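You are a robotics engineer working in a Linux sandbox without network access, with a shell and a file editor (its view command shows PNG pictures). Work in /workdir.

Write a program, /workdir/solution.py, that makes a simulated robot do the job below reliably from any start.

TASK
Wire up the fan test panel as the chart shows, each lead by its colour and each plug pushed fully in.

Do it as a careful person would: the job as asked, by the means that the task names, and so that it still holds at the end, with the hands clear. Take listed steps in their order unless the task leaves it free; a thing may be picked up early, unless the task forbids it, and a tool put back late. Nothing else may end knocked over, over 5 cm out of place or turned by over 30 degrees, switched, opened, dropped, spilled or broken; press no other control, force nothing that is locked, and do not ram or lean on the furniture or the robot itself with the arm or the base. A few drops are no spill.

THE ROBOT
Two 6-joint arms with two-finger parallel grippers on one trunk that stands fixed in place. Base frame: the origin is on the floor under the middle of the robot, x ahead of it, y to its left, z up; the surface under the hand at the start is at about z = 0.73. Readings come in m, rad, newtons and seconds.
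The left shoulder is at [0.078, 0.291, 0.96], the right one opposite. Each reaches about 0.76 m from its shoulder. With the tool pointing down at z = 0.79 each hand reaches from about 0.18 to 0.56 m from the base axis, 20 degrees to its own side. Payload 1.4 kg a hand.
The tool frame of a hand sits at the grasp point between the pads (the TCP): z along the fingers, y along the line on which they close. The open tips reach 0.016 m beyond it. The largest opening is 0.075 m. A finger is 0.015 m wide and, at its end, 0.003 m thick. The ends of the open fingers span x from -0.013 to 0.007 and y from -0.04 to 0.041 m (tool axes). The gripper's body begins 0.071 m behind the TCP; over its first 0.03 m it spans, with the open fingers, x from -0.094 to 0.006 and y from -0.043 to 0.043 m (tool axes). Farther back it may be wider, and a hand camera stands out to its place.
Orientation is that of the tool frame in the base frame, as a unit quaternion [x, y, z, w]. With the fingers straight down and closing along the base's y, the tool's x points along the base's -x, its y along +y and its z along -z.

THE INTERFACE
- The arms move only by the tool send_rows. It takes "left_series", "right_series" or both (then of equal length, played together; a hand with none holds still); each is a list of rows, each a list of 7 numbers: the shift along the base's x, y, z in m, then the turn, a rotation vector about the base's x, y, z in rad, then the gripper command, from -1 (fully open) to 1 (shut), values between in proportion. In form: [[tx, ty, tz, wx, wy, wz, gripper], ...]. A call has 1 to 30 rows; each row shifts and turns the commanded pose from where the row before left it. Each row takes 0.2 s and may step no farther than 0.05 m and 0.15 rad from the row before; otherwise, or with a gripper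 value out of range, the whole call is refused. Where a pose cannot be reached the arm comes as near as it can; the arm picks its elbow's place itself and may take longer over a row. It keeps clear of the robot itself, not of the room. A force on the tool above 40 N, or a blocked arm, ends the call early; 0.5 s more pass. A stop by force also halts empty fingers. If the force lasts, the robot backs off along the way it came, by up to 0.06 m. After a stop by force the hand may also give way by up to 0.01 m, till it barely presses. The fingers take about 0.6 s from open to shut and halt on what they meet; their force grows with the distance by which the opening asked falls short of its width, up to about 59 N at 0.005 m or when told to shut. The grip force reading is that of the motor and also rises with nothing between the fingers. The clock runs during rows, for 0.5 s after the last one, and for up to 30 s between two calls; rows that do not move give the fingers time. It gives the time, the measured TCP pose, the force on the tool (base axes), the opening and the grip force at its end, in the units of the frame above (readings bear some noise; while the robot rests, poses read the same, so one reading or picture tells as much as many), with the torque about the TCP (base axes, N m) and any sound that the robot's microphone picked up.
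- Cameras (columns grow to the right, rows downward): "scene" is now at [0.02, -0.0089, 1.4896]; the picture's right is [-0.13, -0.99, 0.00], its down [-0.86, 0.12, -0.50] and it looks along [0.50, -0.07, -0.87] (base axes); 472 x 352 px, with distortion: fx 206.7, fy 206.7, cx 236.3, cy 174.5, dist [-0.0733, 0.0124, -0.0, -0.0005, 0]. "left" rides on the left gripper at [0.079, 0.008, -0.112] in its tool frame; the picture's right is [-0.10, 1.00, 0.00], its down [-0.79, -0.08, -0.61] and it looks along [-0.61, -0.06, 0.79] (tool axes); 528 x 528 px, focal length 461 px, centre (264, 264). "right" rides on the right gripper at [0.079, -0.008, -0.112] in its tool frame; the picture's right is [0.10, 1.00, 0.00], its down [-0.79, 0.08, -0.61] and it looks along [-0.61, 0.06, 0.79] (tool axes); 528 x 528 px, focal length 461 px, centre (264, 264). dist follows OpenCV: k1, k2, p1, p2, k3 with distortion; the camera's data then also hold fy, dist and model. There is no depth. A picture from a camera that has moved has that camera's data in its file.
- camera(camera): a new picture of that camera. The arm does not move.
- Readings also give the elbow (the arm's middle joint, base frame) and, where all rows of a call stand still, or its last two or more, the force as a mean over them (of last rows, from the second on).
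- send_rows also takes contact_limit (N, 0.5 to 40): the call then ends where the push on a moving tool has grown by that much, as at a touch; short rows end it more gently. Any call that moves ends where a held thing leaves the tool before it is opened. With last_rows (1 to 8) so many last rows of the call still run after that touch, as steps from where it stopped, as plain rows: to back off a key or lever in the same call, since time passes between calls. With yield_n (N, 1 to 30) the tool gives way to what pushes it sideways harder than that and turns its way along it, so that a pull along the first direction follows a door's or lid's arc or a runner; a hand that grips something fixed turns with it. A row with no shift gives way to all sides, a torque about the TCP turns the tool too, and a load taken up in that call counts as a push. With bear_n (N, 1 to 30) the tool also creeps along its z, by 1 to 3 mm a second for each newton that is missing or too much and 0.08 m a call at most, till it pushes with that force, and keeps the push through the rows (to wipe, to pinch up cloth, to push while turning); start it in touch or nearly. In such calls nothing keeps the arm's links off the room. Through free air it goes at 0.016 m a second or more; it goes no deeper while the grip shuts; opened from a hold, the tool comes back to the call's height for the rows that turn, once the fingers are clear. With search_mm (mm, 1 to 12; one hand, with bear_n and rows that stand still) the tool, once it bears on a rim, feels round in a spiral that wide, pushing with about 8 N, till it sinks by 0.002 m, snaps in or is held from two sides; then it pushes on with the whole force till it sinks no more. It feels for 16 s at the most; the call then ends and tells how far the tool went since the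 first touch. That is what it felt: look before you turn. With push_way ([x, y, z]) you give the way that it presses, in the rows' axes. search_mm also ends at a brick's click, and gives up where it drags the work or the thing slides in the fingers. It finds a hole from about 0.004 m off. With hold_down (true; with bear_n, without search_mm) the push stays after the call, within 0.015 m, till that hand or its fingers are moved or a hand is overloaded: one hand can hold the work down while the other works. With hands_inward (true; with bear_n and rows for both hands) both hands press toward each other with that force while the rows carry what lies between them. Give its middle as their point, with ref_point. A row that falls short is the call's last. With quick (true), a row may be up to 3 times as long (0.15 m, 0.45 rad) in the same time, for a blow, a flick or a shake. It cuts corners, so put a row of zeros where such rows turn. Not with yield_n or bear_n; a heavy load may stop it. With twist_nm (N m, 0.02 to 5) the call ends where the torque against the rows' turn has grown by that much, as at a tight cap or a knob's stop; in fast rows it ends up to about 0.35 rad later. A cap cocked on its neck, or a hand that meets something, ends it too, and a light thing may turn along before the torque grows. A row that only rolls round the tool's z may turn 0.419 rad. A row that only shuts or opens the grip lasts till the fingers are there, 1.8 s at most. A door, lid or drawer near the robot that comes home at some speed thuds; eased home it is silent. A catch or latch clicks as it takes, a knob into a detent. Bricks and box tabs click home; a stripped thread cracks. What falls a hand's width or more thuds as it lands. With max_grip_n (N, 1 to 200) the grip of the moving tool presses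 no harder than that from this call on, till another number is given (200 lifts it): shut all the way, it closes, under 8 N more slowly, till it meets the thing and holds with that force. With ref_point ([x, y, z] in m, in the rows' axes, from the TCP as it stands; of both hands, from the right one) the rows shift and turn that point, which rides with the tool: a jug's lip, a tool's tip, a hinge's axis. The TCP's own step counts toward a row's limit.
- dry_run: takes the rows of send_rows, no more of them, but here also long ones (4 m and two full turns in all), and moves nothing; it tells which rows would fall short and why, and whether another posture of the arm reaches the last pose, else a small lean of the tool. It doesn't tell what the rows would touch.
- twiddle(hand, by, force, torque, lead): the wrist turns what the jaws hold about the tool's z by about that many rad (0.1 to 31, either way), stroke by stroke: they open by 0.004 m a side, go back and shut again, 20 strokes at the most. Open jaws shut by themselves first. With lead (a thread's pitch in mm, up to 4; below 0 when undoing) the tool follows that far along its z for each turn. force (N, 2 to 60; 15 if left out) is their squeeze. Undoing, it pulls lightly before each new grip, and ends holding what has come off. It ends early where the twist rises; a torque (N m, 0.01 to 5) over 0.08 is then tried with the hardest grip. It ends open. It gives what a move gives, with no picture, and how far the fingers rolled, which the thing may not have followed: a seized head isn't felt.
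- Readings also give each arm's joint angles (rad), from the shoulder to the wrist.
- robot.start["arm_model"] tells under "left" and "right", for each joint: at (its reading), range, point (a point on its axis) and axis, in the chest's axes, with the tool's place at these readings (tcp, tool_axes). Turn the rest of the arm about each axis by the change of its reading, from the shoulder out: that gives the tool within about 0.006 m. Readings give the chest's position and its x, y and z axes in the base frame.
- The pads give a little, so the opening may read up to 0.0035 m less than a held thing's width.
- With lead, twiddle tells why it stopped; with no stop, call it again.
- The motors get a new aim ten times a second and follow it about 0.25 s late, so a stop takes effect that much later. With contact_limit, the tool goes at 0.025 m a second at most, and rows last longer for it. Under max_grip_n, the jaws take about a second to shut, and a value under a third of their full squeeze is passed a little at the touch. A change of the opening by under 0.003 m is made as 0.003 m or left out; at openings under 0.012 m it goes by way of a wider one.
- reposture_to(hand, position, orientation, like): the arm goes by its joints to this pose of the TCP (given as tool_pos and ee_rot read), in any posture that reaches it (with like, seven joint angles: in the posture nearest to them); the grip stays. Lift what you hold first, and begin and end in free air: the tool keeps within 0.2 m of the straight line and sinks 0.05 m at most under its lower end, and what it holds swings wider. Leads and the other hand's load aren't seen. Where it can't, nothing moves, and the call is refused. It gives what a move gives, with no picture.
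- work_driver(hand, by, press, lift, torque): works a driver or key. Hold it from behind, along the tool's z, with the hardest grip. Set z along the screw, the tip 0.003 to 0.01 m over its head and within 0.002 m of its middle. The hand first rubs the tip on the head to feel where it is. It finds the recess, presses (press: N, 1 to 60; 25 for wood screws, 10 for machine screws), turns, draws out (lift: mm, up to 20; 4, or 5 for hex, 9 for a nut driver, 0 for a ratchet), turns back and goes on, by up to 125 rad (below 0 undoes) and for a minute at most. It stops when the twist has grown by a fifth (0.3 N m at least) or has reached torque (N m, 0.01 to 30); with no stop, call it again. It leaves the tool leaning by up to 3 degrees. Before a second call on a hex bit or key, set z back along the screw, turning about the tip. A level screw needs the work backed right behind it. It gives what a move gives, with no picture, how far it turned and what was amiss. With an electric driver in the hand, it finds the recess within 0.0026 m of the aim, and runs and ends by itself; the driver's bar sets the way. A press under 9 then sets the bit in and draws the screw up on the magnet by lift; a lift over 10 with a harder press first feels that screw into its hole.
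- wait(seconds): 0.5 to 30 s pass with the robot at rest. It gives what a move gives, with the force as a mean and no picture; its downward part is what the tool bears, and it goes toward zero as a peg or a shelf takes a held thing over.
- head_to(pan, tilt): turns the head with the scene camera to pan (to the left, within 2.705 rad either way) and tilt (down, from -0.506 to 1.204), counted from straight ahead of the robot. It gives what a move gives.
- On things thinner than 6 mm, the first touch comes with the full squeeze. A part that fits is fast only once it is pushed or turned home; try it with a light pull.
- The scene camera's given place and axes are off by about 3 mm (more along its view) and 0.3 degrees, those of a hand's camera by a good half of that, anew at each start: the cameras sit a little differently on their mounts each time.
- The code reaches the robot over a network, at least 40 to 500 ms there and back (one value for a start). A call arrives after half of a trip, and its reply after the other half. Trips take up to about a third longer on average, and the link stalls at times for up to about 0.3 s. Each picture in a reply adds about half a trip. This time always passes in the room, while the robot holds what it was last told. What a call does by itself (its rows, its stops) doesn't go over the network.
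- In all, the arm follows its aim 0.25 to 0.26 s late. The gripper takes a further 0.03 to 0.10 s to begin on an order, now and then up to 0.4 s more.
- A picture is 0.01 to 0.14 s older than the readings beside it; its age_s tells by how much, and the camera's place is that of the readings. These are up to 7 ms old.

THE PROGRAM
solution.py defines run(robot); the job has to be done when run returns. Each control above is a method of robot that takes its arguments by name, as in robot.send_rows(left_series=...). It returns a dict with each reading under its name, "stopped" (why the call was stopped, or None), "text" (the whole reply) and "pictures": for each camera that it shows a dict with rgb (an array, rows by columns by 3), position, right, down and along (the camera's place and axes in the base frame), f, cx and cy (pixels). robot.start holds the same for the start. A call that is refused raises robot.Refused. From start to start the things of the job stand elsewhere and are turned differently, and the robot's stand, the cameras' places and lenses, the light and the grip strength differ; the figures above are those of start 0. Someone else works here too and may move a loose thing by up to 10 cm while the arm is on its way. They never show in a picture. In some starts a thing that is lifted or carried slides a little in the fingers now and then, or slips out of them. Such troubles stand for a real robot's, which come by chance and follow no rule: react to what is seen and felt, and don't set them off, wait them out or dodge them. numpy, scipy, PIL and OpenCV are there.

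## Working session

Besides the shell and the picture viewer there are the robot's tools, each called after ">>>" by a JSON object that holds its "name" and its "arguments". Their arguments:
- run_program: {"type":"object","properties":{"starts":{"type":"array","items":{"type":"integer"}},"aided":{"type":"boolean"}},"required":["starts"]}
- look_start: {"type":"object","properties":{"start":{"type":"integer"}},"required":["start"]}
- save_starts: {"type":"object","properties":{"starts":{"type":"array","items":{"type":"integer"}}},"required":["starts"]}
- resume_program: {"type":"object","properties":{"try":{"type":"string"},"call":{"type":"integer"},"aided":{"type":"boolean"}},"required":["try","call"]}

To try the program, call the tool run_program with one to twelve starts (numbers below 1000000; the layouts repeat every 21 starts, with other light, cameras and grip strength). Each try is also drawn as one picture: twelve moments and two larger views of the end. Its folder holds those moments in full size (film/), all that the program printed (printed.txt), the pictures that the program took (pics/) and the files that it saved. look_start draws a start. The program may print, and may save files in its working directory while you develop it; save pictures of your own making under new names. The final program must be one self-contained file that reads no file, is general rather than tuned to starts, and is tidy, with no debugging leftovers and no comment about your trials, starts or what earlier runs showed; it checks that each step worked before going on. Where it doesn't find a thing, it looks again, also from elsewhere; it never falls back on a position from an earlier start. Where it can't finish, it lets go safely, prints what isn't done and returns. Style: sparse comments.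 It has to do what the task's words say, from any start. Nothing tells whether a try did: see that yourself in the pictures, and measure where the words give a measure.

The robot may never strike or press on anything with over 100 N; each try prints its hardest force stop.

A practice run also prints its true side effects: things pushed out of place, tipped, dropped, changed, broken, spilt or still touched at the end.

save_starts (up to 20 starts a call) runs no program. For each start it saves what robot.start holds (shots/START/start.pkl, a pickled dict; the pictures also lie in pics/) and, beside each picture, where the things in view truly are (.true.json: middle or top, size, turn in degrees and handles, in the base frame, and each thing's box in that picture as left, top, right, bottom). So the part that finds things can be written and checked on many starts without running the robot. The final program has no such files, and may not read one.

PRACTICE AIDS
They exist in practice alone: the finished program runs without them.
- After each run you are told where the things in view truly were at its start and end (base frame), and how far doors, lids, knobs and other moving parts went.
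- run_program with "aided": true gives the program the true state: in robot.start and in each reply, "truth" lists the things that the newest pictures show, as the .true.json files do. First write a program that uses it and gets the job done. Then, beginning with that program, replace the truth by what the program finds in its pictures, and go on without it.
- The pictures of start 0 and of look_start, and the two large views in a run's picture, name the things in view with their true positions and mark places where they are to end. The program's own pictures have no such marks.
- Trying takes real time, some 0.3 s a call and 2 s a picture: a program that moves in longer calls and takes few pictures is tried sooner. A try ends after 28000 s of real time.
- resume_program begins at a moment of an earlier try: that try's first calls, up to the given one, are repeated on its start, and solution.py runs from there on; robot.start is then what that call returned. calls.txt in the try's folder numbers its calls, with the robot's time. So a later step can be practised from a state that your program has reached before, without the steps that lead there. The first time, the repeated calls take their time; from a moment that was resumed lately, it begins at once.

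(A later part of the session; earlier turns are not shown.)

```bash
cd /workdir && cat src/c_plugs.py src/d_arm.py
```

```text
def colour_evidence(view):
    """For each lead colour, how much each pixel looks like it (0 to 1), judged against the table."""
    if view.evidence is None:
        xs, ys = np.arange(-0.3, -0.02, 0.004), np.arange(-0.5, 0.5, 0.004)
        grid = np.stack(np.broadcast_arrays(xs[:, None], ys[None], 0.0), -1)
        uv = view.project(grid)
        table = view.at(uv[view.at(uv, view.free) > 0.99], view.rgb)
        if len(table) < 30:
            table = view.rgb[view.free > 0]
        rgb = view.rgb if view.dist is not None else cv2.GaussianBlur(view.rgb, (0, 0), 0.7)
        ratio = np.log((rgb + 8) / (np.median(table, 0) + 8)).astype(np.float32)
        a, b, light = np.moveaxis(log_colour(ratio), -1, 0)
        chroma, hue = np.hypot(a, b), np.degrees(np.arctan2(b, a))
        view.evidence = {}
        for colour, own in HUES.items():
            off = abs((hue - own + 180) % 360 - 180)
            width = 35 if colour in ('green', 'blue') else 16
            full = 0.55 if colour in ('green', 'blue') else 0.8
            view.evidence[colour] = np.clip((chroma - 0.1) / (full - 0.1), 0, 1) * np.clip((width - off) / 6, 0, 1)
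        small = cv2.resize(light, None, fx=0.25, fy=0.25, interpolation=cv2.INTER_AREA)
        usable = cv2.resize(view.free, small.shape[::-1], interpolation=cv2.INTER_AREA) > 0.99
        small = np.clip(np.where(usable, small, 0) * 100 + 128, 0, 255).astype(np.uint8)
        size = 5 if view.dist is not None else 2 * int(np.clip(3.5 / view.p[2], 8, 24)) + 1
        ground = (cv2.resize(cv2.medianBlur(small, size), light.shape[::-1]).astype(np.float32) - 128) / 100
        plain = np.clip((0.35 - chroma) / 0.15, 0, 1)
        view.evidence['black'] = plain * np.clip((ground - light - 0.25) / 0.35, 0, 1)
        view.evidence['white'] = plain * np.clip((light - ground - 0.08) / 0.2, 0, 1)
        view.light, view.chroma = light, np.stack([a, b], -1)
    return view.evidence


class Plug:
    def __init__(self, colour, shoulder, way, score=0.0):
        self.colour, self.shoulder, self.way, self.score = colour, shoulder, way, score

    @property
    def yaw(self):
        return float(np.arctan2(self.way[1], self.way[0]))

    @property
    def middle(self):
        return self.shoulder - self.way * BARREL / 2

    @property
    def tip(self):
        return self.shoulder + self.way * PIN

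    def out_of(self, p, R):
        return Plug(self.colour, p + R @ self.shoulder, R @ self.way, self.score)

    def into(self, p, R):
        return Plug(self.colour, (self.shoulder - p) @ R, self.way @ R, self.score)


def plug_templates(step):
    """Kernels for the barrel, its flanks, its tail and the room ahead of it, at every 10 degrees."""
    reach = int(0.046 / step)
    dx, dy = np.mgrid[-reach:reach + 1, -reach:reach + 1] * step
    for yaw in np.radians(np.arange(-180, 180, 10)):
        s, t = dx * np.cos(yaw) + dy * np.sin(yaw), abs(dy * np.cos(yaw) - dx * np.sin(yaw))
        parts = [(abs(s) < 0.013) & (t < 0.0055), (abs(s) < 0.02) & (t > 0.0115) & (t < 0.017),
                 (s < -0.02) & (s > -0.042) & (t < 0.003), (s > 0.026) & (s < 0.042) & (t < 0.004)]
        yield yaw, [(part / part.sum()).astype(np.float32) for part in parts]


def table_grid(around, reach, step):
    xs, ys = (np.arange(middle - half, middle + half, step) for middle, half in zip(around, np.broadcast_to(reach, 2)))
    return np.stack(np.broadcast_arrays(xs[:, None], ys[None], AXIS_Z), -1)


def find_plugs(view, colour, boxes, around, reach, least=0.4):
    """Plugs of that colour that lie on the table, best first. The boxes hide what is behind them."""
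    step = 0.002
    grid = table_grid(around, np.add(reach, 0.04), step)
    seen = view.warp(grid, view.free)
    for low, high in boxes:
        seen[view.blocked(grid, low, high)] = 0
    flat = view.warp(grid, colour_evidence(view)[colour].astype(np.float32)) * seen
    best, way = np.zeros_like(flat), np.zeros_like(flat)
    for yaw, (barrel, flanks, tail, ahead) in plug_templates(step):
        score = cv2.filter2D(flat, -1, 0.85 * barrel - 0.8 * flanks + 0.25 * tail - 0.3 * ahead)
        way[score > best] = yaw
        best = np.maximum(best, score)
    bare = (np.linalg.norm(view.chroma, axis=-1) < 0.17) & (view.light < 0.3) & (view.light > -0.55)
    share = gaussian_filter(view.warp(grid, bare.astype(np.float32)) * seen, 12) / (gaussian_filter(seen, 12) + 0.01)
    best *= np.clip((share - 0.3) / 0.25, 0, 1)
    rows, columns = np.nonzero((best == maximum_filter(best, 9)) & (best > least))
    plugs = []
    for i, j in sorted(zip(rows, columns), key=lambda ij: -best[ij]):
        plug = Plug(colour, grid[i, j] + heading(way[i, j]) * BARREL / 2, heading(way[i, j]), float(best[i, j]))
        if all(norm(plug.middle - other.middle) > 0.016 for other in plugs):
            plugs.append(plug)
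    return plugs


def plug_outline(view, shoulder, way):
    """Points (along the plug, across it, up) on its outline in this view, with their normals."""
    across = unit(np.cross(Z, way))
    axes = np.array([way, across, np.cross(way, across)])
    angles = np.linspace(0, 2 * np.pi, 40, endpoint=False)

    def hull(rings):
        points = np.concatenate([np.c_[np.full(40, s), r * np.cos(angles), r * np.sin(angles)] for s, r in rings])
        uv = view.project(shoulder + points @ axes).astype(np.float32)
        order = cv2.convexHull(uv, returnPoints=False)[:, 0]
        return points[order], uv[order]

    barrel = hull([(0, RADIUS - 0.001), (-0.001, RADIUS), (0.001 - BARREL, RADIUS), (-BARREL, RADIUS - 0.001)])
    relief = hull([(-BARREL, 0.0043), (-BARREL - RELIEF, 0.0027)])
    cord = hull([(-BARREL - RELIEF, 0.0024), (-BARREL - RELIEF - 0.02, 0.0045)])
    pin = hull([(0, 0.0022), (PIN, 0.0022)])
    points, normals = [], []
    for (corners, uv), others in ((barrel, (relief, cord, pin)), (relief, (barrel, cord))):
        corners, uv = np.r_[corners, corners[:1]], np.r_[uv, uv[:1]]
        length = np.r_[0, np.cumsum(np.linalg.norm(np.diff(uv, axis=0), axis=1))]
        for s in np.arange(0, length[-1], max(2.0, length[-1] / 90)):
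            k = np.searchsorted(length, s, 'right') - 1
            t = (s - length[k]) / (length[k + 1] - length[k])
            pixel = (uv[k] + t * (uv[k + 1] - uv[k])).tolist()
            if all(cv2.pointPolygonTest(other[1], pixel, True) < -1 for other in others):
                points.append(corners[k] + t * (corners[k + 1] - corners[k]))
                normal = unit(uv[k + 1] - uv[k])[::-1] * [1, -1]
                normals.append(normal * np.sign(normal @ (pixel - uv.mean(0))))
    return np.reshape(points, (-1, 3)), np.reshape(normals, (-1, 2))


def plug_points(points, shoulder, way):
    across = unit(np.cross(Z, way))
    return shoulder + points @ np.array([way, across, np.cross(way, across)])


def plug_edges(view, colour, uv, normals, span):
    """Along each normal, the offset at which the plug's colour ends, and whether it clearly does."""
    offsets = np.arange(-span - 3, span + 3.01, 0.5)
    line = uv[:, None] + normals[:, None] * offsets[:, None]
    evidence = colour_evidence(view)[colour]
    own = view.at(line, evidence)
    slope = np.linalg.norm(gaussian_filter1d(view.at(line, view.rgb), 1.6, axis=1, order=1), axis=2)
    drop = own[:, :-10] - own[:, 10:]
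    merit = (np.clip(drop, 0, 1) * np.sqrt(slope[:, 5:-5]) * np.exp(-0.3 * (offsets[5:-5] / span) ** 2))[:, 1:-1]
    k, i = merit.argmax(1) + 6, np.arange(len(uv))
    good = (drop[i, k - 5] > 0.3) & (view.at(uv, view.free) > 0.99)
    for _ in range(2):
        k = k + np.argmax([slope[i, k - 1], slope[i, k], slope[i, k + 1]], 0) - 1
    return offsets[0] + 0.5 * peak(slope, k), good


def fit_plug(view, plug, spread, spans=(8, 4, 2)):
    """Fits the plug's outline. Spread: the prior's deviations along, across, up, in yaw and in pitch."""
    across = unit(np.cross(Z, plug.way))
    axes = np.array([plug.way, across, np.cross(plug.way, across)])

    def pose(x):
        way = unit(plug.way + x[3:] @ axes[1:])
        return plug.middle + x[:3] @ axes + way * BARREL / 2, way

    x, score = np.zeros(5), 0.0
    for span in spans:
        points, normals = plug_outline(view, *pose(x))
        uv = view.project(plug_points(points, *pose(x)))
        offset, good = plug_edges(view, plug.colour, uv, normals, span)
        if good.sum() < 10:
            return None
        edges = uv + normals * offset[:, None]
        x, cov, weights = robust_fit(
            lambda x: ((view.project(plug_points(points, *pose(x))) - edges) * normals).sum(1)[good],
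            np.full(good.sum(), 0.6), np.diag(np.square(spread)), steps=7)
        score = (weights > 0.5).sum() / max(20, (view.at(uv, view.free) > 0.99).sum())
    fitted = Plug(plug.colour, *pose(x), score)
    fitted.doubt = np.sqrt(np.diag(cov))
    return fitted


class Setback(Exception):
    """A step did not work; the hand lets go safely and the plug is tried anew."""


def box_corners(low, high):
    return np.array(list(itertools.product(*zip(low, high))))


def hand_points(p, R, width):
    """Points on the fingers, the gripper's body and its camera."""
    edge = np.linspace(FINGER, np.roll(FINGER, 1, 0), 4, endpoint=False).reshape(-1, 3) + Y * width / 2
    body = np.array(list(itertools.product((-0.094, -0.044, 0.006), (-0.043, 0, 0.043), (-0.071, -0.11))))
    camera = box_corners([0.06, -0.03, -0.135], [0.1, 0.03, -0.1])
    return p + np.r_[edge, edge * [1, -1, 1], body, camera] @ R.T


def clearance(pose, width, boxes):
    points, boxes = hand_points(*pose, width)[:, None], np.array(boxes)
    outside = np.maximum(boxes[:, 0] - points, points - boxes[:, 1])
    return float((np.linalg.norm(np.maximum(outside, 0), axis=2) + np.minimum(outside.max(2), 0)).min())


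def between(a, b, count):
    spin = rotvec(b[1] @ a[1].T)
    return [(a[0] + t * (b[0] - a[0]), turn(t * spin) @ a[1]) for t in np.linspace(0, 1, count + 1)[1:]]


class Arm:
    """One arm, steered by where its tool truly is in the panel's frame.

    aim is what the joints are told, q what they read, push the part of the aim that makes force.
    """

    def __init__(self, robot, side, chain, calibration):
        self.robot, self.side, self.chain, self.calibration = robot, side, chain, calibration
        self.sign = 1 if side == 'left' else -1
        self.mount = np.array(MOUNT[side][0]), turn(MOUNT[side][1])
        self.play, self.swing = 0.0, chain.at[0]
        self.read(robot.start)
        self.aim, self.push, self.grip = self.q, np.zeros(6), GAP
        self.held = self.grasped = None
        self.parked = False

    def read(self, reply):
        q = np.array(reply[self.side + '_joint angles'])[JOINTS]
        tcp, _, jac, _ = self.chain.forward(q)
        error = np.array(reply[self.side + '_tool_pos']) - tcp
        self.q = q + jac[:3].T @ np.linalg.solve(jac[:3] @ jac[:3].T + 0.02 * np.eye(3), error)
        self.width = reply[self.side + '_gripper_width']
        self.force = np.array(reply[self.side + '_force'])
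        self.play, self.swing = self.play_at(self.q), self.q[0]

    def play_at(self, q):
        return float(np.clip(self.play - (q[0] - self.swing) / PLAY, -1, 1))

    @property
    def lag(self):
        return self.aim - self.push - self.q

    @property
    def slack(self):
        return np.array([self.play, np.clip(self.lag[1] / STICTION[1], -1, 1)])

    @property
    def pose(self):
        return self.calibration.pose(self.side, self.q, self.slack)

    def solve(self, p, R, margin=0.05):
        """Joint readings for a true pose; None if it is out of reach."""
        out = self.calibration.to_base(p, R)[0] - self.chain.points[0]
        seed = np.array([-np.arctan2(out[1], out[0]), 0.6, 1.3, 0.3, 1.57, 0.0])
        q = self.calibration.joints(self.side, p, R, seed, np.zeros(2))
        if q is None or (q < self.chain.range[:, 0] + margin).any() or (q > self.chain.range[:, 1] - margin).any():
            return None
        return q if q[2] > 0.2 + 2 * margin else None

    def lead(self, p, R, before):
        """Readings and the aim that bring the tool to rest at a pose, leading each joint by its stiction."""
        q = self.solve(p, R, margin=0.0)
        if q is not None:
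            way = np.tanh((q - before) / 0.004)
            q = self.calibration.joints(self.side, p, R, q, np.array([self.play_at(q), way[1]]))
        if q is None:
            raise Setback('a pose is out of reach')
        return q, q + STICTION * way

    def rows_to(self, aim, grip=None, step=0.045):
        (p0, R0), (p1, R1) = self.chain.forward(self.aim)[:2], self.chain.forward(aim)[:2]
        shift, spin = p1 - p0, rotvec(R1 @ R0.T)
        count = int(np.ceil(max(1, norm(shift) / step, norm(spin) / 0.14)))
        self.aim, self.grip, self.parked = aim, self.grip if grip is None else grip, False
        return [[*(shift / count).tolist(), *(spin / count).tolist(), 1 - 2 * self.grip / GAP] for _ in range(count)]

    def still(self, count):
        return [[0.0] * 6 + [1 - 2 * self.grip / GAP] for _ in range(count)]

    def rows(self, *poses, grip=None, step=0.045):
        aims, q = [], self.q
        for pose in poses:
            self.play, self.swing = self.play_at(q), q[0]
            q, aim = self.lead(*pose, q)
            aims.append(aim)
        self.push = np.zeros(6)
        return [row for aim in aims for row in self.rows_to(aim, grip, step)]

    def send(self, rows):
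        """Gives why the rows were stopped, if they were, and what was heard."""
        heard = ''
        for k in range(0, len(rows), 30):
            reply = self.robot.send_rows(**{self.side + '_series': rows[k:k + 30]})
            self.read(reply)
            heard += str(reply.get('heard', ''))
            if reply['stopped']:
                self.aim, self.push = self.q, np.zeros(6)
                break
        note('     ', self.side, 'at', self.pose[0] * 1000, 'lag', self.lag * 1000, 'F', self.force, 'w', self.width * 1000, heard)
        return reply['stopped'], heard

    def move(self, *poses, grip=None, step=0.045, settle=0):
        stopped, _ = self.send(self.rows(*poses, grip=grip, step=step) + self.still(settle))
        if stopped:
            raise Setback(stopped)

    def set_grip(self, grip):
        self.grip = grip
        self.send(self.still(1))

    def route(self, goal, boxes, start=None):
        """Poses that lead to the goal and keep the hand off the boxes."""
        start, width = start or self.pose, max(self.width, self.grip)
        least = min(0.012, clearance(start, width, boxes), clearance(goal, width, boxes)) - 0.002
        for back, up in ((0, 0), (0.03, 0.02), (0.05, 0.05), (0, 0.08), (0.05, 0.12)):
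            poses = [(p + [-back, 0, up], R) for p, R in (start, goal) if up] + [goal]
            path = [pose for a, b in zip([start] + poses, poses) for pose in between(a, b, 2 + int(norm(a[0] - b[0]) / 0.02))]
            if (all(clearance(pose, width, boxes) > least for pose in path)
                    and all(self.solve(*pose, margin=0.0) is not None for pose in poses + path[::4])):
                return poses
        raise Setback('no free way for the hand')

    @property
    def tip(self):
        """Where the held plug's pin ends."""
        p, R = self.pose
        return p + R @ self.held.tip

    def tip_jacobian(self):
        _, R, jac, _ = self.chain.forward(self.q)
        return turn(-Z * self.calibration.x[3]) @ (jac[:3] + np.cross(jac[3:].T, R @ self.held.tip).T)

    def press(self, forces, base=None):
        """Pushes the held plug toward the panel by loading the soft joints, one row for each force."""
        base = self.aim - self.push if base is None else base
        per_newton, rows = self.tip_jacobian()[0] / STIFFNESS, []
        for force in forces:
            self.push = per_newton * force
            rows += self.rows_to(base + self.push)
        return self.send(rows)

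    def steer(self, goal, tolerance, tries):
        """Nudges the shoulder and the wrist till the pin will meet the face at the goal."""
        for attempt in range(tries + 1):
            jac, tip = self.tip_jacobian(), self.tip
            slope = np.zeros(2) if self.push.any() else jac[1:, 3] / jac[0, 3]
            error = (goal - tip)[1:] + slope * tip[0]
            note('steer', (tip - goal) * 1000, 'error', error * 1000)
            if abs(error).max() < tolerance or attempt == tries:
                return norm(error)
            joints, aim = [1, 4], self.aim.copy()
            changes = np.linalg.solve(jac[1:, joints] - np.outer(slope, jac[0, joints]), error)
            for j, change, own in zip(joints, changes, error[::-1]):
                if abs(own) > 0.7 * tolerance:
                    way = np.sign(change)
                    aim[j] = self.q[j] + self.push[j] + change + way * max(0.9 * STICTION[j], way * self.lag[j])
            if self.send(self.rows_to(aim))[0]:
                raise Setback('stopped in front of the socket')

    def shoot(self):
        picture = self.robot.camera(camera=self.side)['pictures'][self.side]
        read = View(picture)
        R = Rotation.from_matrix(read.R @ turn(MOUNT[self.side][1]).T).as_matrix()
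        q = self.chain.inverse(read.p - R @ MOUNT[self.side][0], R, self.q)
        self.q = self.q if q is None else q
        return picture, self.width, self.q, self.slack

    def look(self, lettering, shot=None):
        """A view from the hand; the panel in it corrects the calibration."""
        picture, width, q, slack = shot or self.shoot()
        prior = self.calibration.expect(self.side, q, slack)
        p, R = self.calibration.pose(self.side, q, slack)
        view = View(picture, p + R @ self.mount[0], R @ self.mount[1])
        view.tool = p, R
        view.mask_fingers(width)
        result = register(view, prior, lettering)
        if result:
            self.calibration.update(*result)
        note(self.side, 'look', result and np.r_[result[0][:3] * 1000, np.degrees(result[0][3:])], 'at', view.tool[0] * 1000)
        return view
```

```bash
cd /workdir && cat src/e_task.py
```

```text
PITCH = np.radians(34)
# The tool's point lies this far behind a plug's shoulder and above its axis.
HOLD_BACK, HOLD_UP = 0.032, 0.0105
OPENING = 0.026
CARRY_Z = 0.085
CORD_REACH = 0.3
TOUCH = 2.5


def grasp_pose(plug, up=0.0, pitch=PITCH):
    p = plug.shoulder - heading(plug.yaw) * HOLD_BACK
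    return np.r_[p[:2], AXIS_Z + HOLD_UP + up], attitude(plug.yaw, pitch)


def plug_pose(held, tip):
    """The tool's pose in which the held plug points at the panel with its pin ending there."""
    R = attitude(0, PITCH)
    R = turn(np.cross(R @ held.way, X)) @ R
    return tip - R @ held.tip, R


def plug_box(k):
    return socket(k) + np.array([[-BARREL - RELIEF, -0.008, -0.008], [0, 0.008, 0.008]])


class Wiring:
    def __init__(self, robot):
        self.robot = robot
        chest = np.array(robot.start['chest position'])
        chains = {side: Chain(robot.start['arm_model'][side], chest) for side in ('left', 'right')}
        self.calibration = Calibration(chains)
        self.arms = [Arm(robot, side, chain, self.calibration) for side, chain in chains.items()]
        self.lettering = Lettering()
        self.chart = None
        self.taken, self.done = set(), set()
        self.places = {}

    @property
    def boxes(self):
        return PANEL + [plug_box(k) for k in self.taken]

    # Looking around

    def together(self, rows, settle=0):
        count = max(map(len, rows)) + settle
        reply = self.robot.send_rows(**{arm.side + '_series': own + arm.still(count - len(own))
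                                        for arm, own in zip(self.arms, rows)})
        for arm in self.arms:
            arm.read(reply)
            if reply['stopped']:
                arm.aim = arm.q

    def rest_joints(self, arm):
        return arm.chain.inverse(np.array([0.25, 0.47 * arm.sign, 1.02]), attitude(0, 0), arm.chain.at)

    def park(self, arm):
        if not arm.parked:
            goal = self.calibration.pose(arm.side, self.rest_joints(arm), np.zeros(2))
            arm.move(*arm.route(goal, self.boxes))
            arm.parked = True

    def use(self, arm):
        for other in self.arms:
            if other is not arm:
                self.park(other)

    def head_view(self):
        view = View(self.robot.camera(camera='scene')['pictures']['scene'])
        view.p, view.R = self.calibration.to_panel(view.p, view.R)
        return view

    def find_panel(self):
        self.together([arm.rows_to(self.rest_joints(arm)) for arm in self.arms])
        for pan, tilt in ((0.0, 0.9), (0.2, 0.8), (-0.2, 0.8), (0.0, 0.7), (0.35, 0.9), (0.1, 1.0)):
            self.robot.head_to(pan=pan, tilt=tilt)
            view = View(self.robot.camera(camera='scene')['pictures']['scene'])
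            score, origin, yaw = locate_panel(view)
            note('panel', score, origin * 1000, yaw)
            self.calibration.x[:4] = *origin, yaw
            view.p, view.R = self.calibration.to_panel(view.p, view.R)
            self.chart = read_chart(view) if score > 0.1 else None
            if self.chart:
                return self.note_places(view)
        raise Setback('the panel or its chart was not found')

    def note_places(self, view):
        """Rough places of the loose plugs from a head picture."""
        for arm in self.arms:
            hand = view.project(hand_points(*arm.pose, arm.width)).astype(np.int32)
            cv2.fillConvexPoly(view.free, cv2.convexHull(hand), 0)
        for colour in {self.chart[k] for k in range(len(NAMES)) if k not in self.taken}:
            self.places[colour] = find_plugs(view, colour, self.boxes, (-0.1, 0), (0.22, 0.58), least=0.15)[:4]
            note(colour, *[np.r_[plug.middle[:2] * 1000, np.degrees(plug.yaw), plug.score] for plug in self.places[colour]])
        show(view, *[plug for plugs in self.places.values() for plug in plugs[:2]], tag='scene')

    def calibrate(self):
        """Both hands look at the panel from a few sides."""
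        shots = {arm: [] for arm in self.arms}
        middle = -self.calibration.x[1]
        for x, y, z, pitch, grip in ((-0.15, 0.25, 0.15, 30, GAP), (-0.15, 0.14, 0.17, 15, 0), (-0.11, 0.2, 0.09, 30, 0)):
            self.together([arm.rows((np.array([x, y * arm.sign + middle / 2, z]), attitude(0, np.radians(pitch))), grip=grip)
                           for arm in self.arms], settle=2)
            for arm, own in shots.items():
                own.append(arm.shoot())
                if len(own) == 2:
                    arm.mount = locate_fingers([shot[:2] for shot in own], arm.mount)
                for shot in [] if len(own) < 2 else own if len(own) == 2 else own[-1:]:
                    self.look(arm, shot)

    def look(self, arm, shot=None):
        view = arm.look(self.lettering, shot)
        if view.registered and len(view.empty) >= 3 and not self.taken and not arm.held:
            self.lettering.learn(view)
        show(view)
        return view

    def overview_pose(self, arm, place):
        out = self.calibration.to_base(place, np.eye(3))[0] - arm.chain.points[0]
        for share, pitch, back in itertools.product((0, 0.5), (0, 10, 20), (0.03, 0.07)):
            yaw = share * np.arctan2(out[1], out[0])
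            p = place - heading(yaw) * (back + 0.003 * pitch)
            pose = np.array([min(p[0], -0.1), p[1], 0.15]), attitude(yaw, np.radians(pitch))
            if arm.solve(*pose) is not None and clearance(pose, GAP, self.boxes) > 0.015:
                return pose
        return None

    def overview(self, arms, place):
        """A view from above by the first of these arms that gets there."""
        for arm in arms:
            pose = self.overview_pose(arm, place)
            if pose:
                self.use(arm)
                arm.move(*arm.route(pose, self.boxes), grip=GAP, settle=1)
                return self.look(arm)
        return None

    def lying(self, view, colour, around, reach):
        fits = [fit_plug(view, rough, [.01, .005, .001, .2, .03]) for rough in find_plugs(view, colour, self.boxes, around, reach)[:5]]
        plugs = []
        for plug in sorted(filter(None, fits), key=lambda plug: -plug.score):
            note('  candidate', plug.middle * 1000, np.degrees(plug.yaw), plug.score)
            if plug.score > 0.55 and all(norm(plug.middle - other.middle) > 0.012 for other in plugs):
                plugs.append(plug)
        show(view, *plugs, tag='lying ' + colour)
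        return plugs

    def nearest_arms(self, place):
        side = self.calibration.to_base(place, np.eye(3))[0][1]
        return sorted(self.arms, key=lambda arm: -arm.sign * side)

    def search_places(self, colour):
        """Where to look for a lead's plugs: where they last were, where the head sees them, then everywhere."""
        for fresh in (False, True):
            if fresh:
                for arm in self.arms:
                    self.park(arm)
                self.note_places(self.head_view())
            hints = list(self.places[colour])
            while hints:
                near = [plug for plug in hints if norm(plug.middle - hints[0].middle) < 0.12][:2]
                hints = [plug for plug in hints if plug not in near]
                yield np.mean([plug.middle for plug in near], 0), near
        for y, x in itertools.product(np.arange(0.5, -0.51, -0.2), (-0.06, -0.2)):
            yield np.array([x, y, AXIS_Z]), []

    def spot(self, colour, sockets):
        for place, hints in self.search_places(colour):
            arms = self.nearest_arms(place)
            if hints:
                plug, k = self.pairing([Plug(colour, hint.shoulder, X) for hint in hints], sockets)
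                arms.sort(key=lambda arm: not (self.can_pick(arm, plug) and self.can_insert(arm, k)))
            view = self.overview(arms, place)
            plugs = self.lying(view, colour, place, 0.17)[:len(sockets)] if view else []
            if plugs:
                self.places[colour] = plugs + [old for old in self.places[colour] if norm(old.middle - place) > 0.12]
                return plugs
        raise Setback(f'no loose {colour} plug was found')

    # Planning

    def can_insert(self, arm, k):
        poses = (socket(k) + [x - HOLD_BACK, 0, HOLD_UP] for x in (0.004, -0.04))
        return all(arm.solve(p, attitude(0, PITCH), margin=0.12) is not None for p in poses)

    def can_pick(self, arm, plug, pitch=PITCH):
        return (clearance(grasp_pose(plug, 0, pitch), OPENING, self.boxes) > 0.004
                and all(arm.solve(*grasp_pose(plug, up, pitch), margin=0.08) is not None for up in (0, 0.06)))

    def pairing(self, plugs, sockets):
        """Which plug goes first, and where. The ends stay uncrossed if the cord allows it."""
        plugs, sockets = sorted(plugs, key=lambda plug: -plug.middle[1]), sorted(sockets)
        if len(plugs) == 2 and len(sockets) == 2:
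            first = int(plugs[0].middle[1] + plugs[1].middle[1] > SOCKET_Y[sockets].sum())
            if norm(plugs[1 - first].shoulder - socket(sockets[first])) < CORD_REACH:
                return plugs[first], sockets[first]
        return min(itertools.product(plugs, sockets), key=lambda pair: norm(pair[0].shoulder - socket(pair[1])))

    def free_spot(self, colour, giver, pitch, k):
        """A clear place on the table from which a plug can be taken to socket k."""
        takers = [arm for arm in self.arms if self.can_insert(arm, k)]
        spots = []
        for x, y in itertools.product(np.arange(-0.17, -0.05, 0.02), np.arange(-0.34, 0.35, 0.02)):
            plug = Plug(colour, np.array([x, y, AXIS_Z]), X)
            around = [Plug(colour, plug.shoulder + [0.01, dy, 0], heading(yaw)) for dy, yaw in ((0.02, -0.2), (-0.02, 0.2))]
            if abs(y - SOCKET_Y[k]) < 0.36 and self.can_pick(giver, plug, pitch) and any(
                    all(self.can_pick(taker, near) for near in around) for taker in takers):
                spots.append(plug)
        if not spots:
            raise Setback('no place to put the plug down')
        nearest = min(spots, key=lambda plug: norm(plug.shoulder - socket(k) + 0.1 * X))
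        spots = [plug for plug in spots if abs(plug.shoulder[1] - nearest.shoulder[1]) < 0.17]
        view = self.overview([giver], np.mean([plug.middle for plug in spots], 0))
        if view is None:
            return nearest
        clutter = np.max([np.where(view.free > 0, own, 0.3) for own in colour_evidence(view).values()], 0)

        def cost(plug):
            patch = table_grid(plug.middle - 0.005 * X, (0.035, 0.025), 0.002) * [1, 1, 0.4]
            return view.at(view.project(patch), clutter, 0.3).mean() + 0.1 * norm(plug.shoulder - nearest.shoulder)

        best = min(spots, key=cost)
        show(view, best, tag='spot')
        return best

    # Handling

    def pick(self, arm, plug, pitch=PITCH):
        self.use(arm)
        way = arm.route(grasp_pose(plug, 0.07, pitch), self.boxes)
        for attempt in range(3):
            arm.move(*way, grasp_pose(plug, 0.025, pitch), grip=OPENING, settle=1)
            view = self.look(arm)
            fit = fit_plug(view, plug, [.01, .005, .0007, .2, .02], (14, 8, 4, 2))
            show(view, fit, tag='hover')
            if fit is None or fit.score < 0.5:
                raise Setback('the plug is not where it was seen')
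            note('hover', fit.score, (fit.shoulder - plug.shoulder) * 1000, np.degrees(wrap(fit.yaw - plug.yaw)))
            settled = norm(fit.shoulder - plug.shoulder) < 0.007 and abs(wrap(fit.yaw - plug.yaw)) < 0.12
            plug, way = fit, []
            if settled:
                break
        arm.move(grasp_pose(plug, 0.012, pitch), grasp_pose(plug, 0, pitch), step=0.012)
        note('down', (arm.pose[0] - grasp_pose(plug, 0, pitch)[0]) * 1000)
        show(self.look(arm), plug, tag='down')  # dev
        own = plug.into(*arm.pose)
        arm.set_grip(0)
        arm.held = arm.grasped = Plug(plug.colour, own.shoulder * [1, 0, 1], unit(own.way * [1, 0, 1]))
        if not 0.0105 < arm.width < 0.0133:
            raise Setback(f'the grip reads {arm.width * 1000:.1f} mm')
        p, R = arm.pose
        arm.move((np.r_[p[:2], CARRY_Z], R), step=0.03)
        self.check_held(arm)

    def check_held(self, arm):
        """Looks at the plug in the hand, since it may have slid."""
        view = self.look(arm)
        guess = arm.grasped.out_of(*view.tool)
        fit = fit_plug(view, guess, [.0007, .0005, .001, .01, .03], (6, 3, 2))
        if fit is None or fit.score < 0.75:
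            wide = fit_plug(view, guess, [.006, .0007, .003, .02, .15], (16, 8, 4, 2))
            note('wide fit', wide and wide.score, fit and fit.score)
            if wide and wide.score > (fit.score + 0.15 if fit else 0.5):
                fit, arm.grasped = wide, wide.into(*view.tool)
        show(view, fit, tag='held')
        if arm.width < 0.009:
            raise Setback('the plug has left the fingers')
        if fit and fit.score > 0.4:
            arm.held = fit.into(*view.tool)
        note('held', fit and fit.score, arm.held.shoulder * 1000, arm.held.way, 'tip', arm.tip * 1000)
        return view

    def carry(self, arm, goal):
        """Takes the held plug over the wired leads to a little above and behind the goal."""
        p, R = arm.pose
        start = (np.array([min(p[0], -0.1), p[1], CARRY_Z]), R)
        above = np.array([min(goal[0][0], -0.1), goal[0][1], CARRY_Z]), goal[1]
        return [start] + arm.route(above, self.boxes, start)

    def put_down(self, arm, spot, pitch):
        goal = grasp_pose(spot, 0.001, pitch)
        arm.move(*self.carry(arm, goal), grasp_pose(spot, 0.03, pitch), goal, step=0.03)
        self.let_go(arm)
        self.places[spot.colour].insert(0, spot)

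    def let_go(self, arm):
        p, R = arm.pose
        arm.held = None
        arm.grip = OPENING - 0.002
        arm.send(arm.rows_to(arm.q) + arm.still(2))
        arm.move((p + R @ [0.008, 0, -0.02], R), (p + [-0.02, 0, 0.05], R), step=0.025, settle=1)

    def approach(self, arm, k):
        """Ends with the pin just before the socket, the shoulder's backlash taken up the way the push will load it."""
        goal = plug_pose(arm.held, socket(k) + [-0.006, 0, -0.003])
        out = self.calibration.to_base(*goal)[0] - arm.chain.points[0]
        side = np.sign(out[1])
        return [(goal[0] + [-0.03, 0.005 * side, 0.01], goal[1]), (goal[0] + [-0.008, 0.004 * side, 0], goal[1]), goal]

    def slide_held(self, arm, view, distance):
        """Moves the estimate of the held plug along the line of sight, where the picture tells least."""
        ray = arm.tip - view.p
        shift = (ray / ray[0] * distance) @ arm.pose[1]
        arm.held, arm.grasped = (Plug(plug.colour, plug.shoulder + shift, plug.way) for plug in (arm.held, arm.grasped))

    def enter(self, arm, k):
        """Gets the pin into the socket's mouth."""
        poses = self.approach(arm, k)
        arm.move(*self.carry(arm, poses[0]), *poses, step=0.03)
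        for offset in ([0, 0], [0, 0], [0, 1.8], [0, -1.8], [1.8, 0], [-1.8, 0]):
            goal = socket(k) + np.r_[0, offset] / 1000
            self.check_held(arm)
            arm.steer(goal, 0.0007, 3)
            arm.press([TOUCH])
            view = self.check_held(arm)
            if arm.tip[0] < -0.0015:
                arm.press([2 * TOUCH, 2 * TOUCH, TOUCH])
                self.slide_held(arm, view, max(0.0, -arm.tip[0]))
            arm.steer(goal, 0.0008, 3)
            touched = arm.tip[0]
            for forces, sunk, short in (([7, 12], 0.0045, 0.0028), ([15], 0.0048, 1)):
                stopped, heard = arm.press(forces)
                gain = arm.tip[0] - touched + 0.003 * bool(stopped)
                note('test', forces, 'gain', gain * 1000, 'tip', (arm.tip - socket(k)) * 1000)
                if gain > sunk or 'snap' in heard:
                    return 'snap' in heard
                if gain < short:
                    break
            self.slide_held(arm, view, 0.0005 - touched)
            arm.press([7, TOUCH])
            arm.move(*self.approach(arm, k)[1:])
        raise Setback('the pin did not find the socket')

    def seat(self, arm, k, snapped):
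        """Pushes harder and harder till the plug snaps in, then once more."""
        for force in (21, 24, 27, 30, 34, 34):
            base = arm.lead(*plug_pose(arm.held, socket(k) + X * min(arm.tip[0], PIN)), arm.q)[0]
            start = norm(arm.push) / norm(arm.tip_jacobian()[0] / STIFFNESS)
            _, heard = arm.press([*np.arange(start + 5, force, 5), force, force, force, *np.arange(force - 6, 0, -6), 1], base)
            note('seat', force, 'tip', (arm.tip - socket(k)) * 1000, heard)
            if snapped:
                return True
            snapped = 'snap' in heard
        return snapped

    def seated_gap(self, view, k):
        """How far the plug at socket k stands off the face; None if there is none."""
        fit = fit_plug(view, Plug(self.chart[k], socket(k), X), [.004, .0004, .0004, .02, .02], (10, 5, 2))
        show(view, fit, tag='seated')
        note('seated', NAMES[k], fit and (fit.score, (fit.shoulder - socket(k)) * 1000))
        return None if fit is None or fit.score < 0.5 else -fit.shoulder[0]

    def fetch(self, colour, sockets):
        """Takes a plug of that colour with an arm that reaches its socket, by way of the table if need be."""
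        wanted = None
        for _ in range(4):
            plugs = self.spot(colour, sockets)
            plug, k = self.pairing(plugs, sockets)
            if wanted:
                plug, k = min(plugs, key=lambda plug: norm(plug.shoulder - wanted[0].shoulder)), wanted[1]
            note('PLAN', colour, NAMES[k], plug.shoulder * 1000, np.degrees(plug.yaw))
            self.places[colour].remove(plug)
            for arm in sorted(self.nearest_arms((plug.middle + socket(k)) / 2), key=lambda arm: arm.parked):
                if self.can_insert(arm, k) and self.can_pick(arm, plug):
                    self.pick(arm, plug)
                    return arm, k
            ways = [(arm, pitch) for pitch in (PITCH, 0.25, 0.0) for arm in self.nearest_arms(plug.middle)
                    if self.can_pick(arm, plug, pitch)]
            if not ways:
                raise Setback('no hand gets at the plug')
            arm, pitch = ways[0]
            wanted = self.free_spot(colour, arm, pitch, k), k
            self.pick(arm, plug, pitch)
            self.put_down(arm, wanted[0], pitch)
        raise Setback('the plug did not get within reach')

    def connect(self, colour, sockets):
        arm, k = self.fetch(colour, sockets)
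        snapped = self.enter(arm, k)
        self.taken.add(k)
        snapped = self.seat(arm, k, snapped)
        self.let_go(arm)
        gap = self.seated_gap(self.look(arm), k)
        if snapped:
            self.done.add(k)
        note('RESULT', NAMES[k], snapped, gap)

    def recover(self):
        """Lays down whatever a hand holds and lifts the hand."""
        for arm in self.arms:
            if arm.held:
                p, R = arm.pose
                if p[2] > 0.03 and arm.width > 0.004:
                    back = np.r_[min(p[0], -0.13), p[1:]]
                    arm.move((back, R), (np.r_[back[:2], AXIS_Z + HOLD_UP + 0.002], R), step=0.03)
                self.places[arm.held.colour].insert(0, arm.held.out_of(*arm.pose))
                self.let_go(arm)
            elif arm.pose[0][2] < 0.08:
                p, R = arm.pose
                arm.move((np.r_[p[:2], 0.09], R))

    def open_sockets(self, colour):
        return [k for k, own in enumerate(self.chart) if own == colour and k not in self.taken]

    def order(self):
        return ['red', 'green', 'white', 'black', 'blue', 'orange', 'yellow']

    def work(self):
        self.find_panel()
        self.calibrate()
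        for colour in self.order():
            for attempt in range(5):
                if not self.open_sockets(colour):
                    break
                try:
                    self.connect(colour, self.open_sockets(colour))
                except Setback as setback:
                    note('SETBACK', colour, setback)
                    try:
                        self.recover()
                    except Setback as setback:
                        note('SETBACK in recovery', setback)
            show(self.head_view(), tag='after ' + colour)  # dev
        for arm in self.arms:
            self.park(arm)
        show(self.head_view(), tag='end')  # dev


def run(robot):
    job = Wiring(robot)
    try:
        job.work()
    except Setback as setback:
        print('Stopped:', setback)
    missing = [name for k, name in enumerate(NAMES) if k not in job.done]
    print('Not done: ' + ', '.join(missing) if missing else 'All leads are wired.')
```

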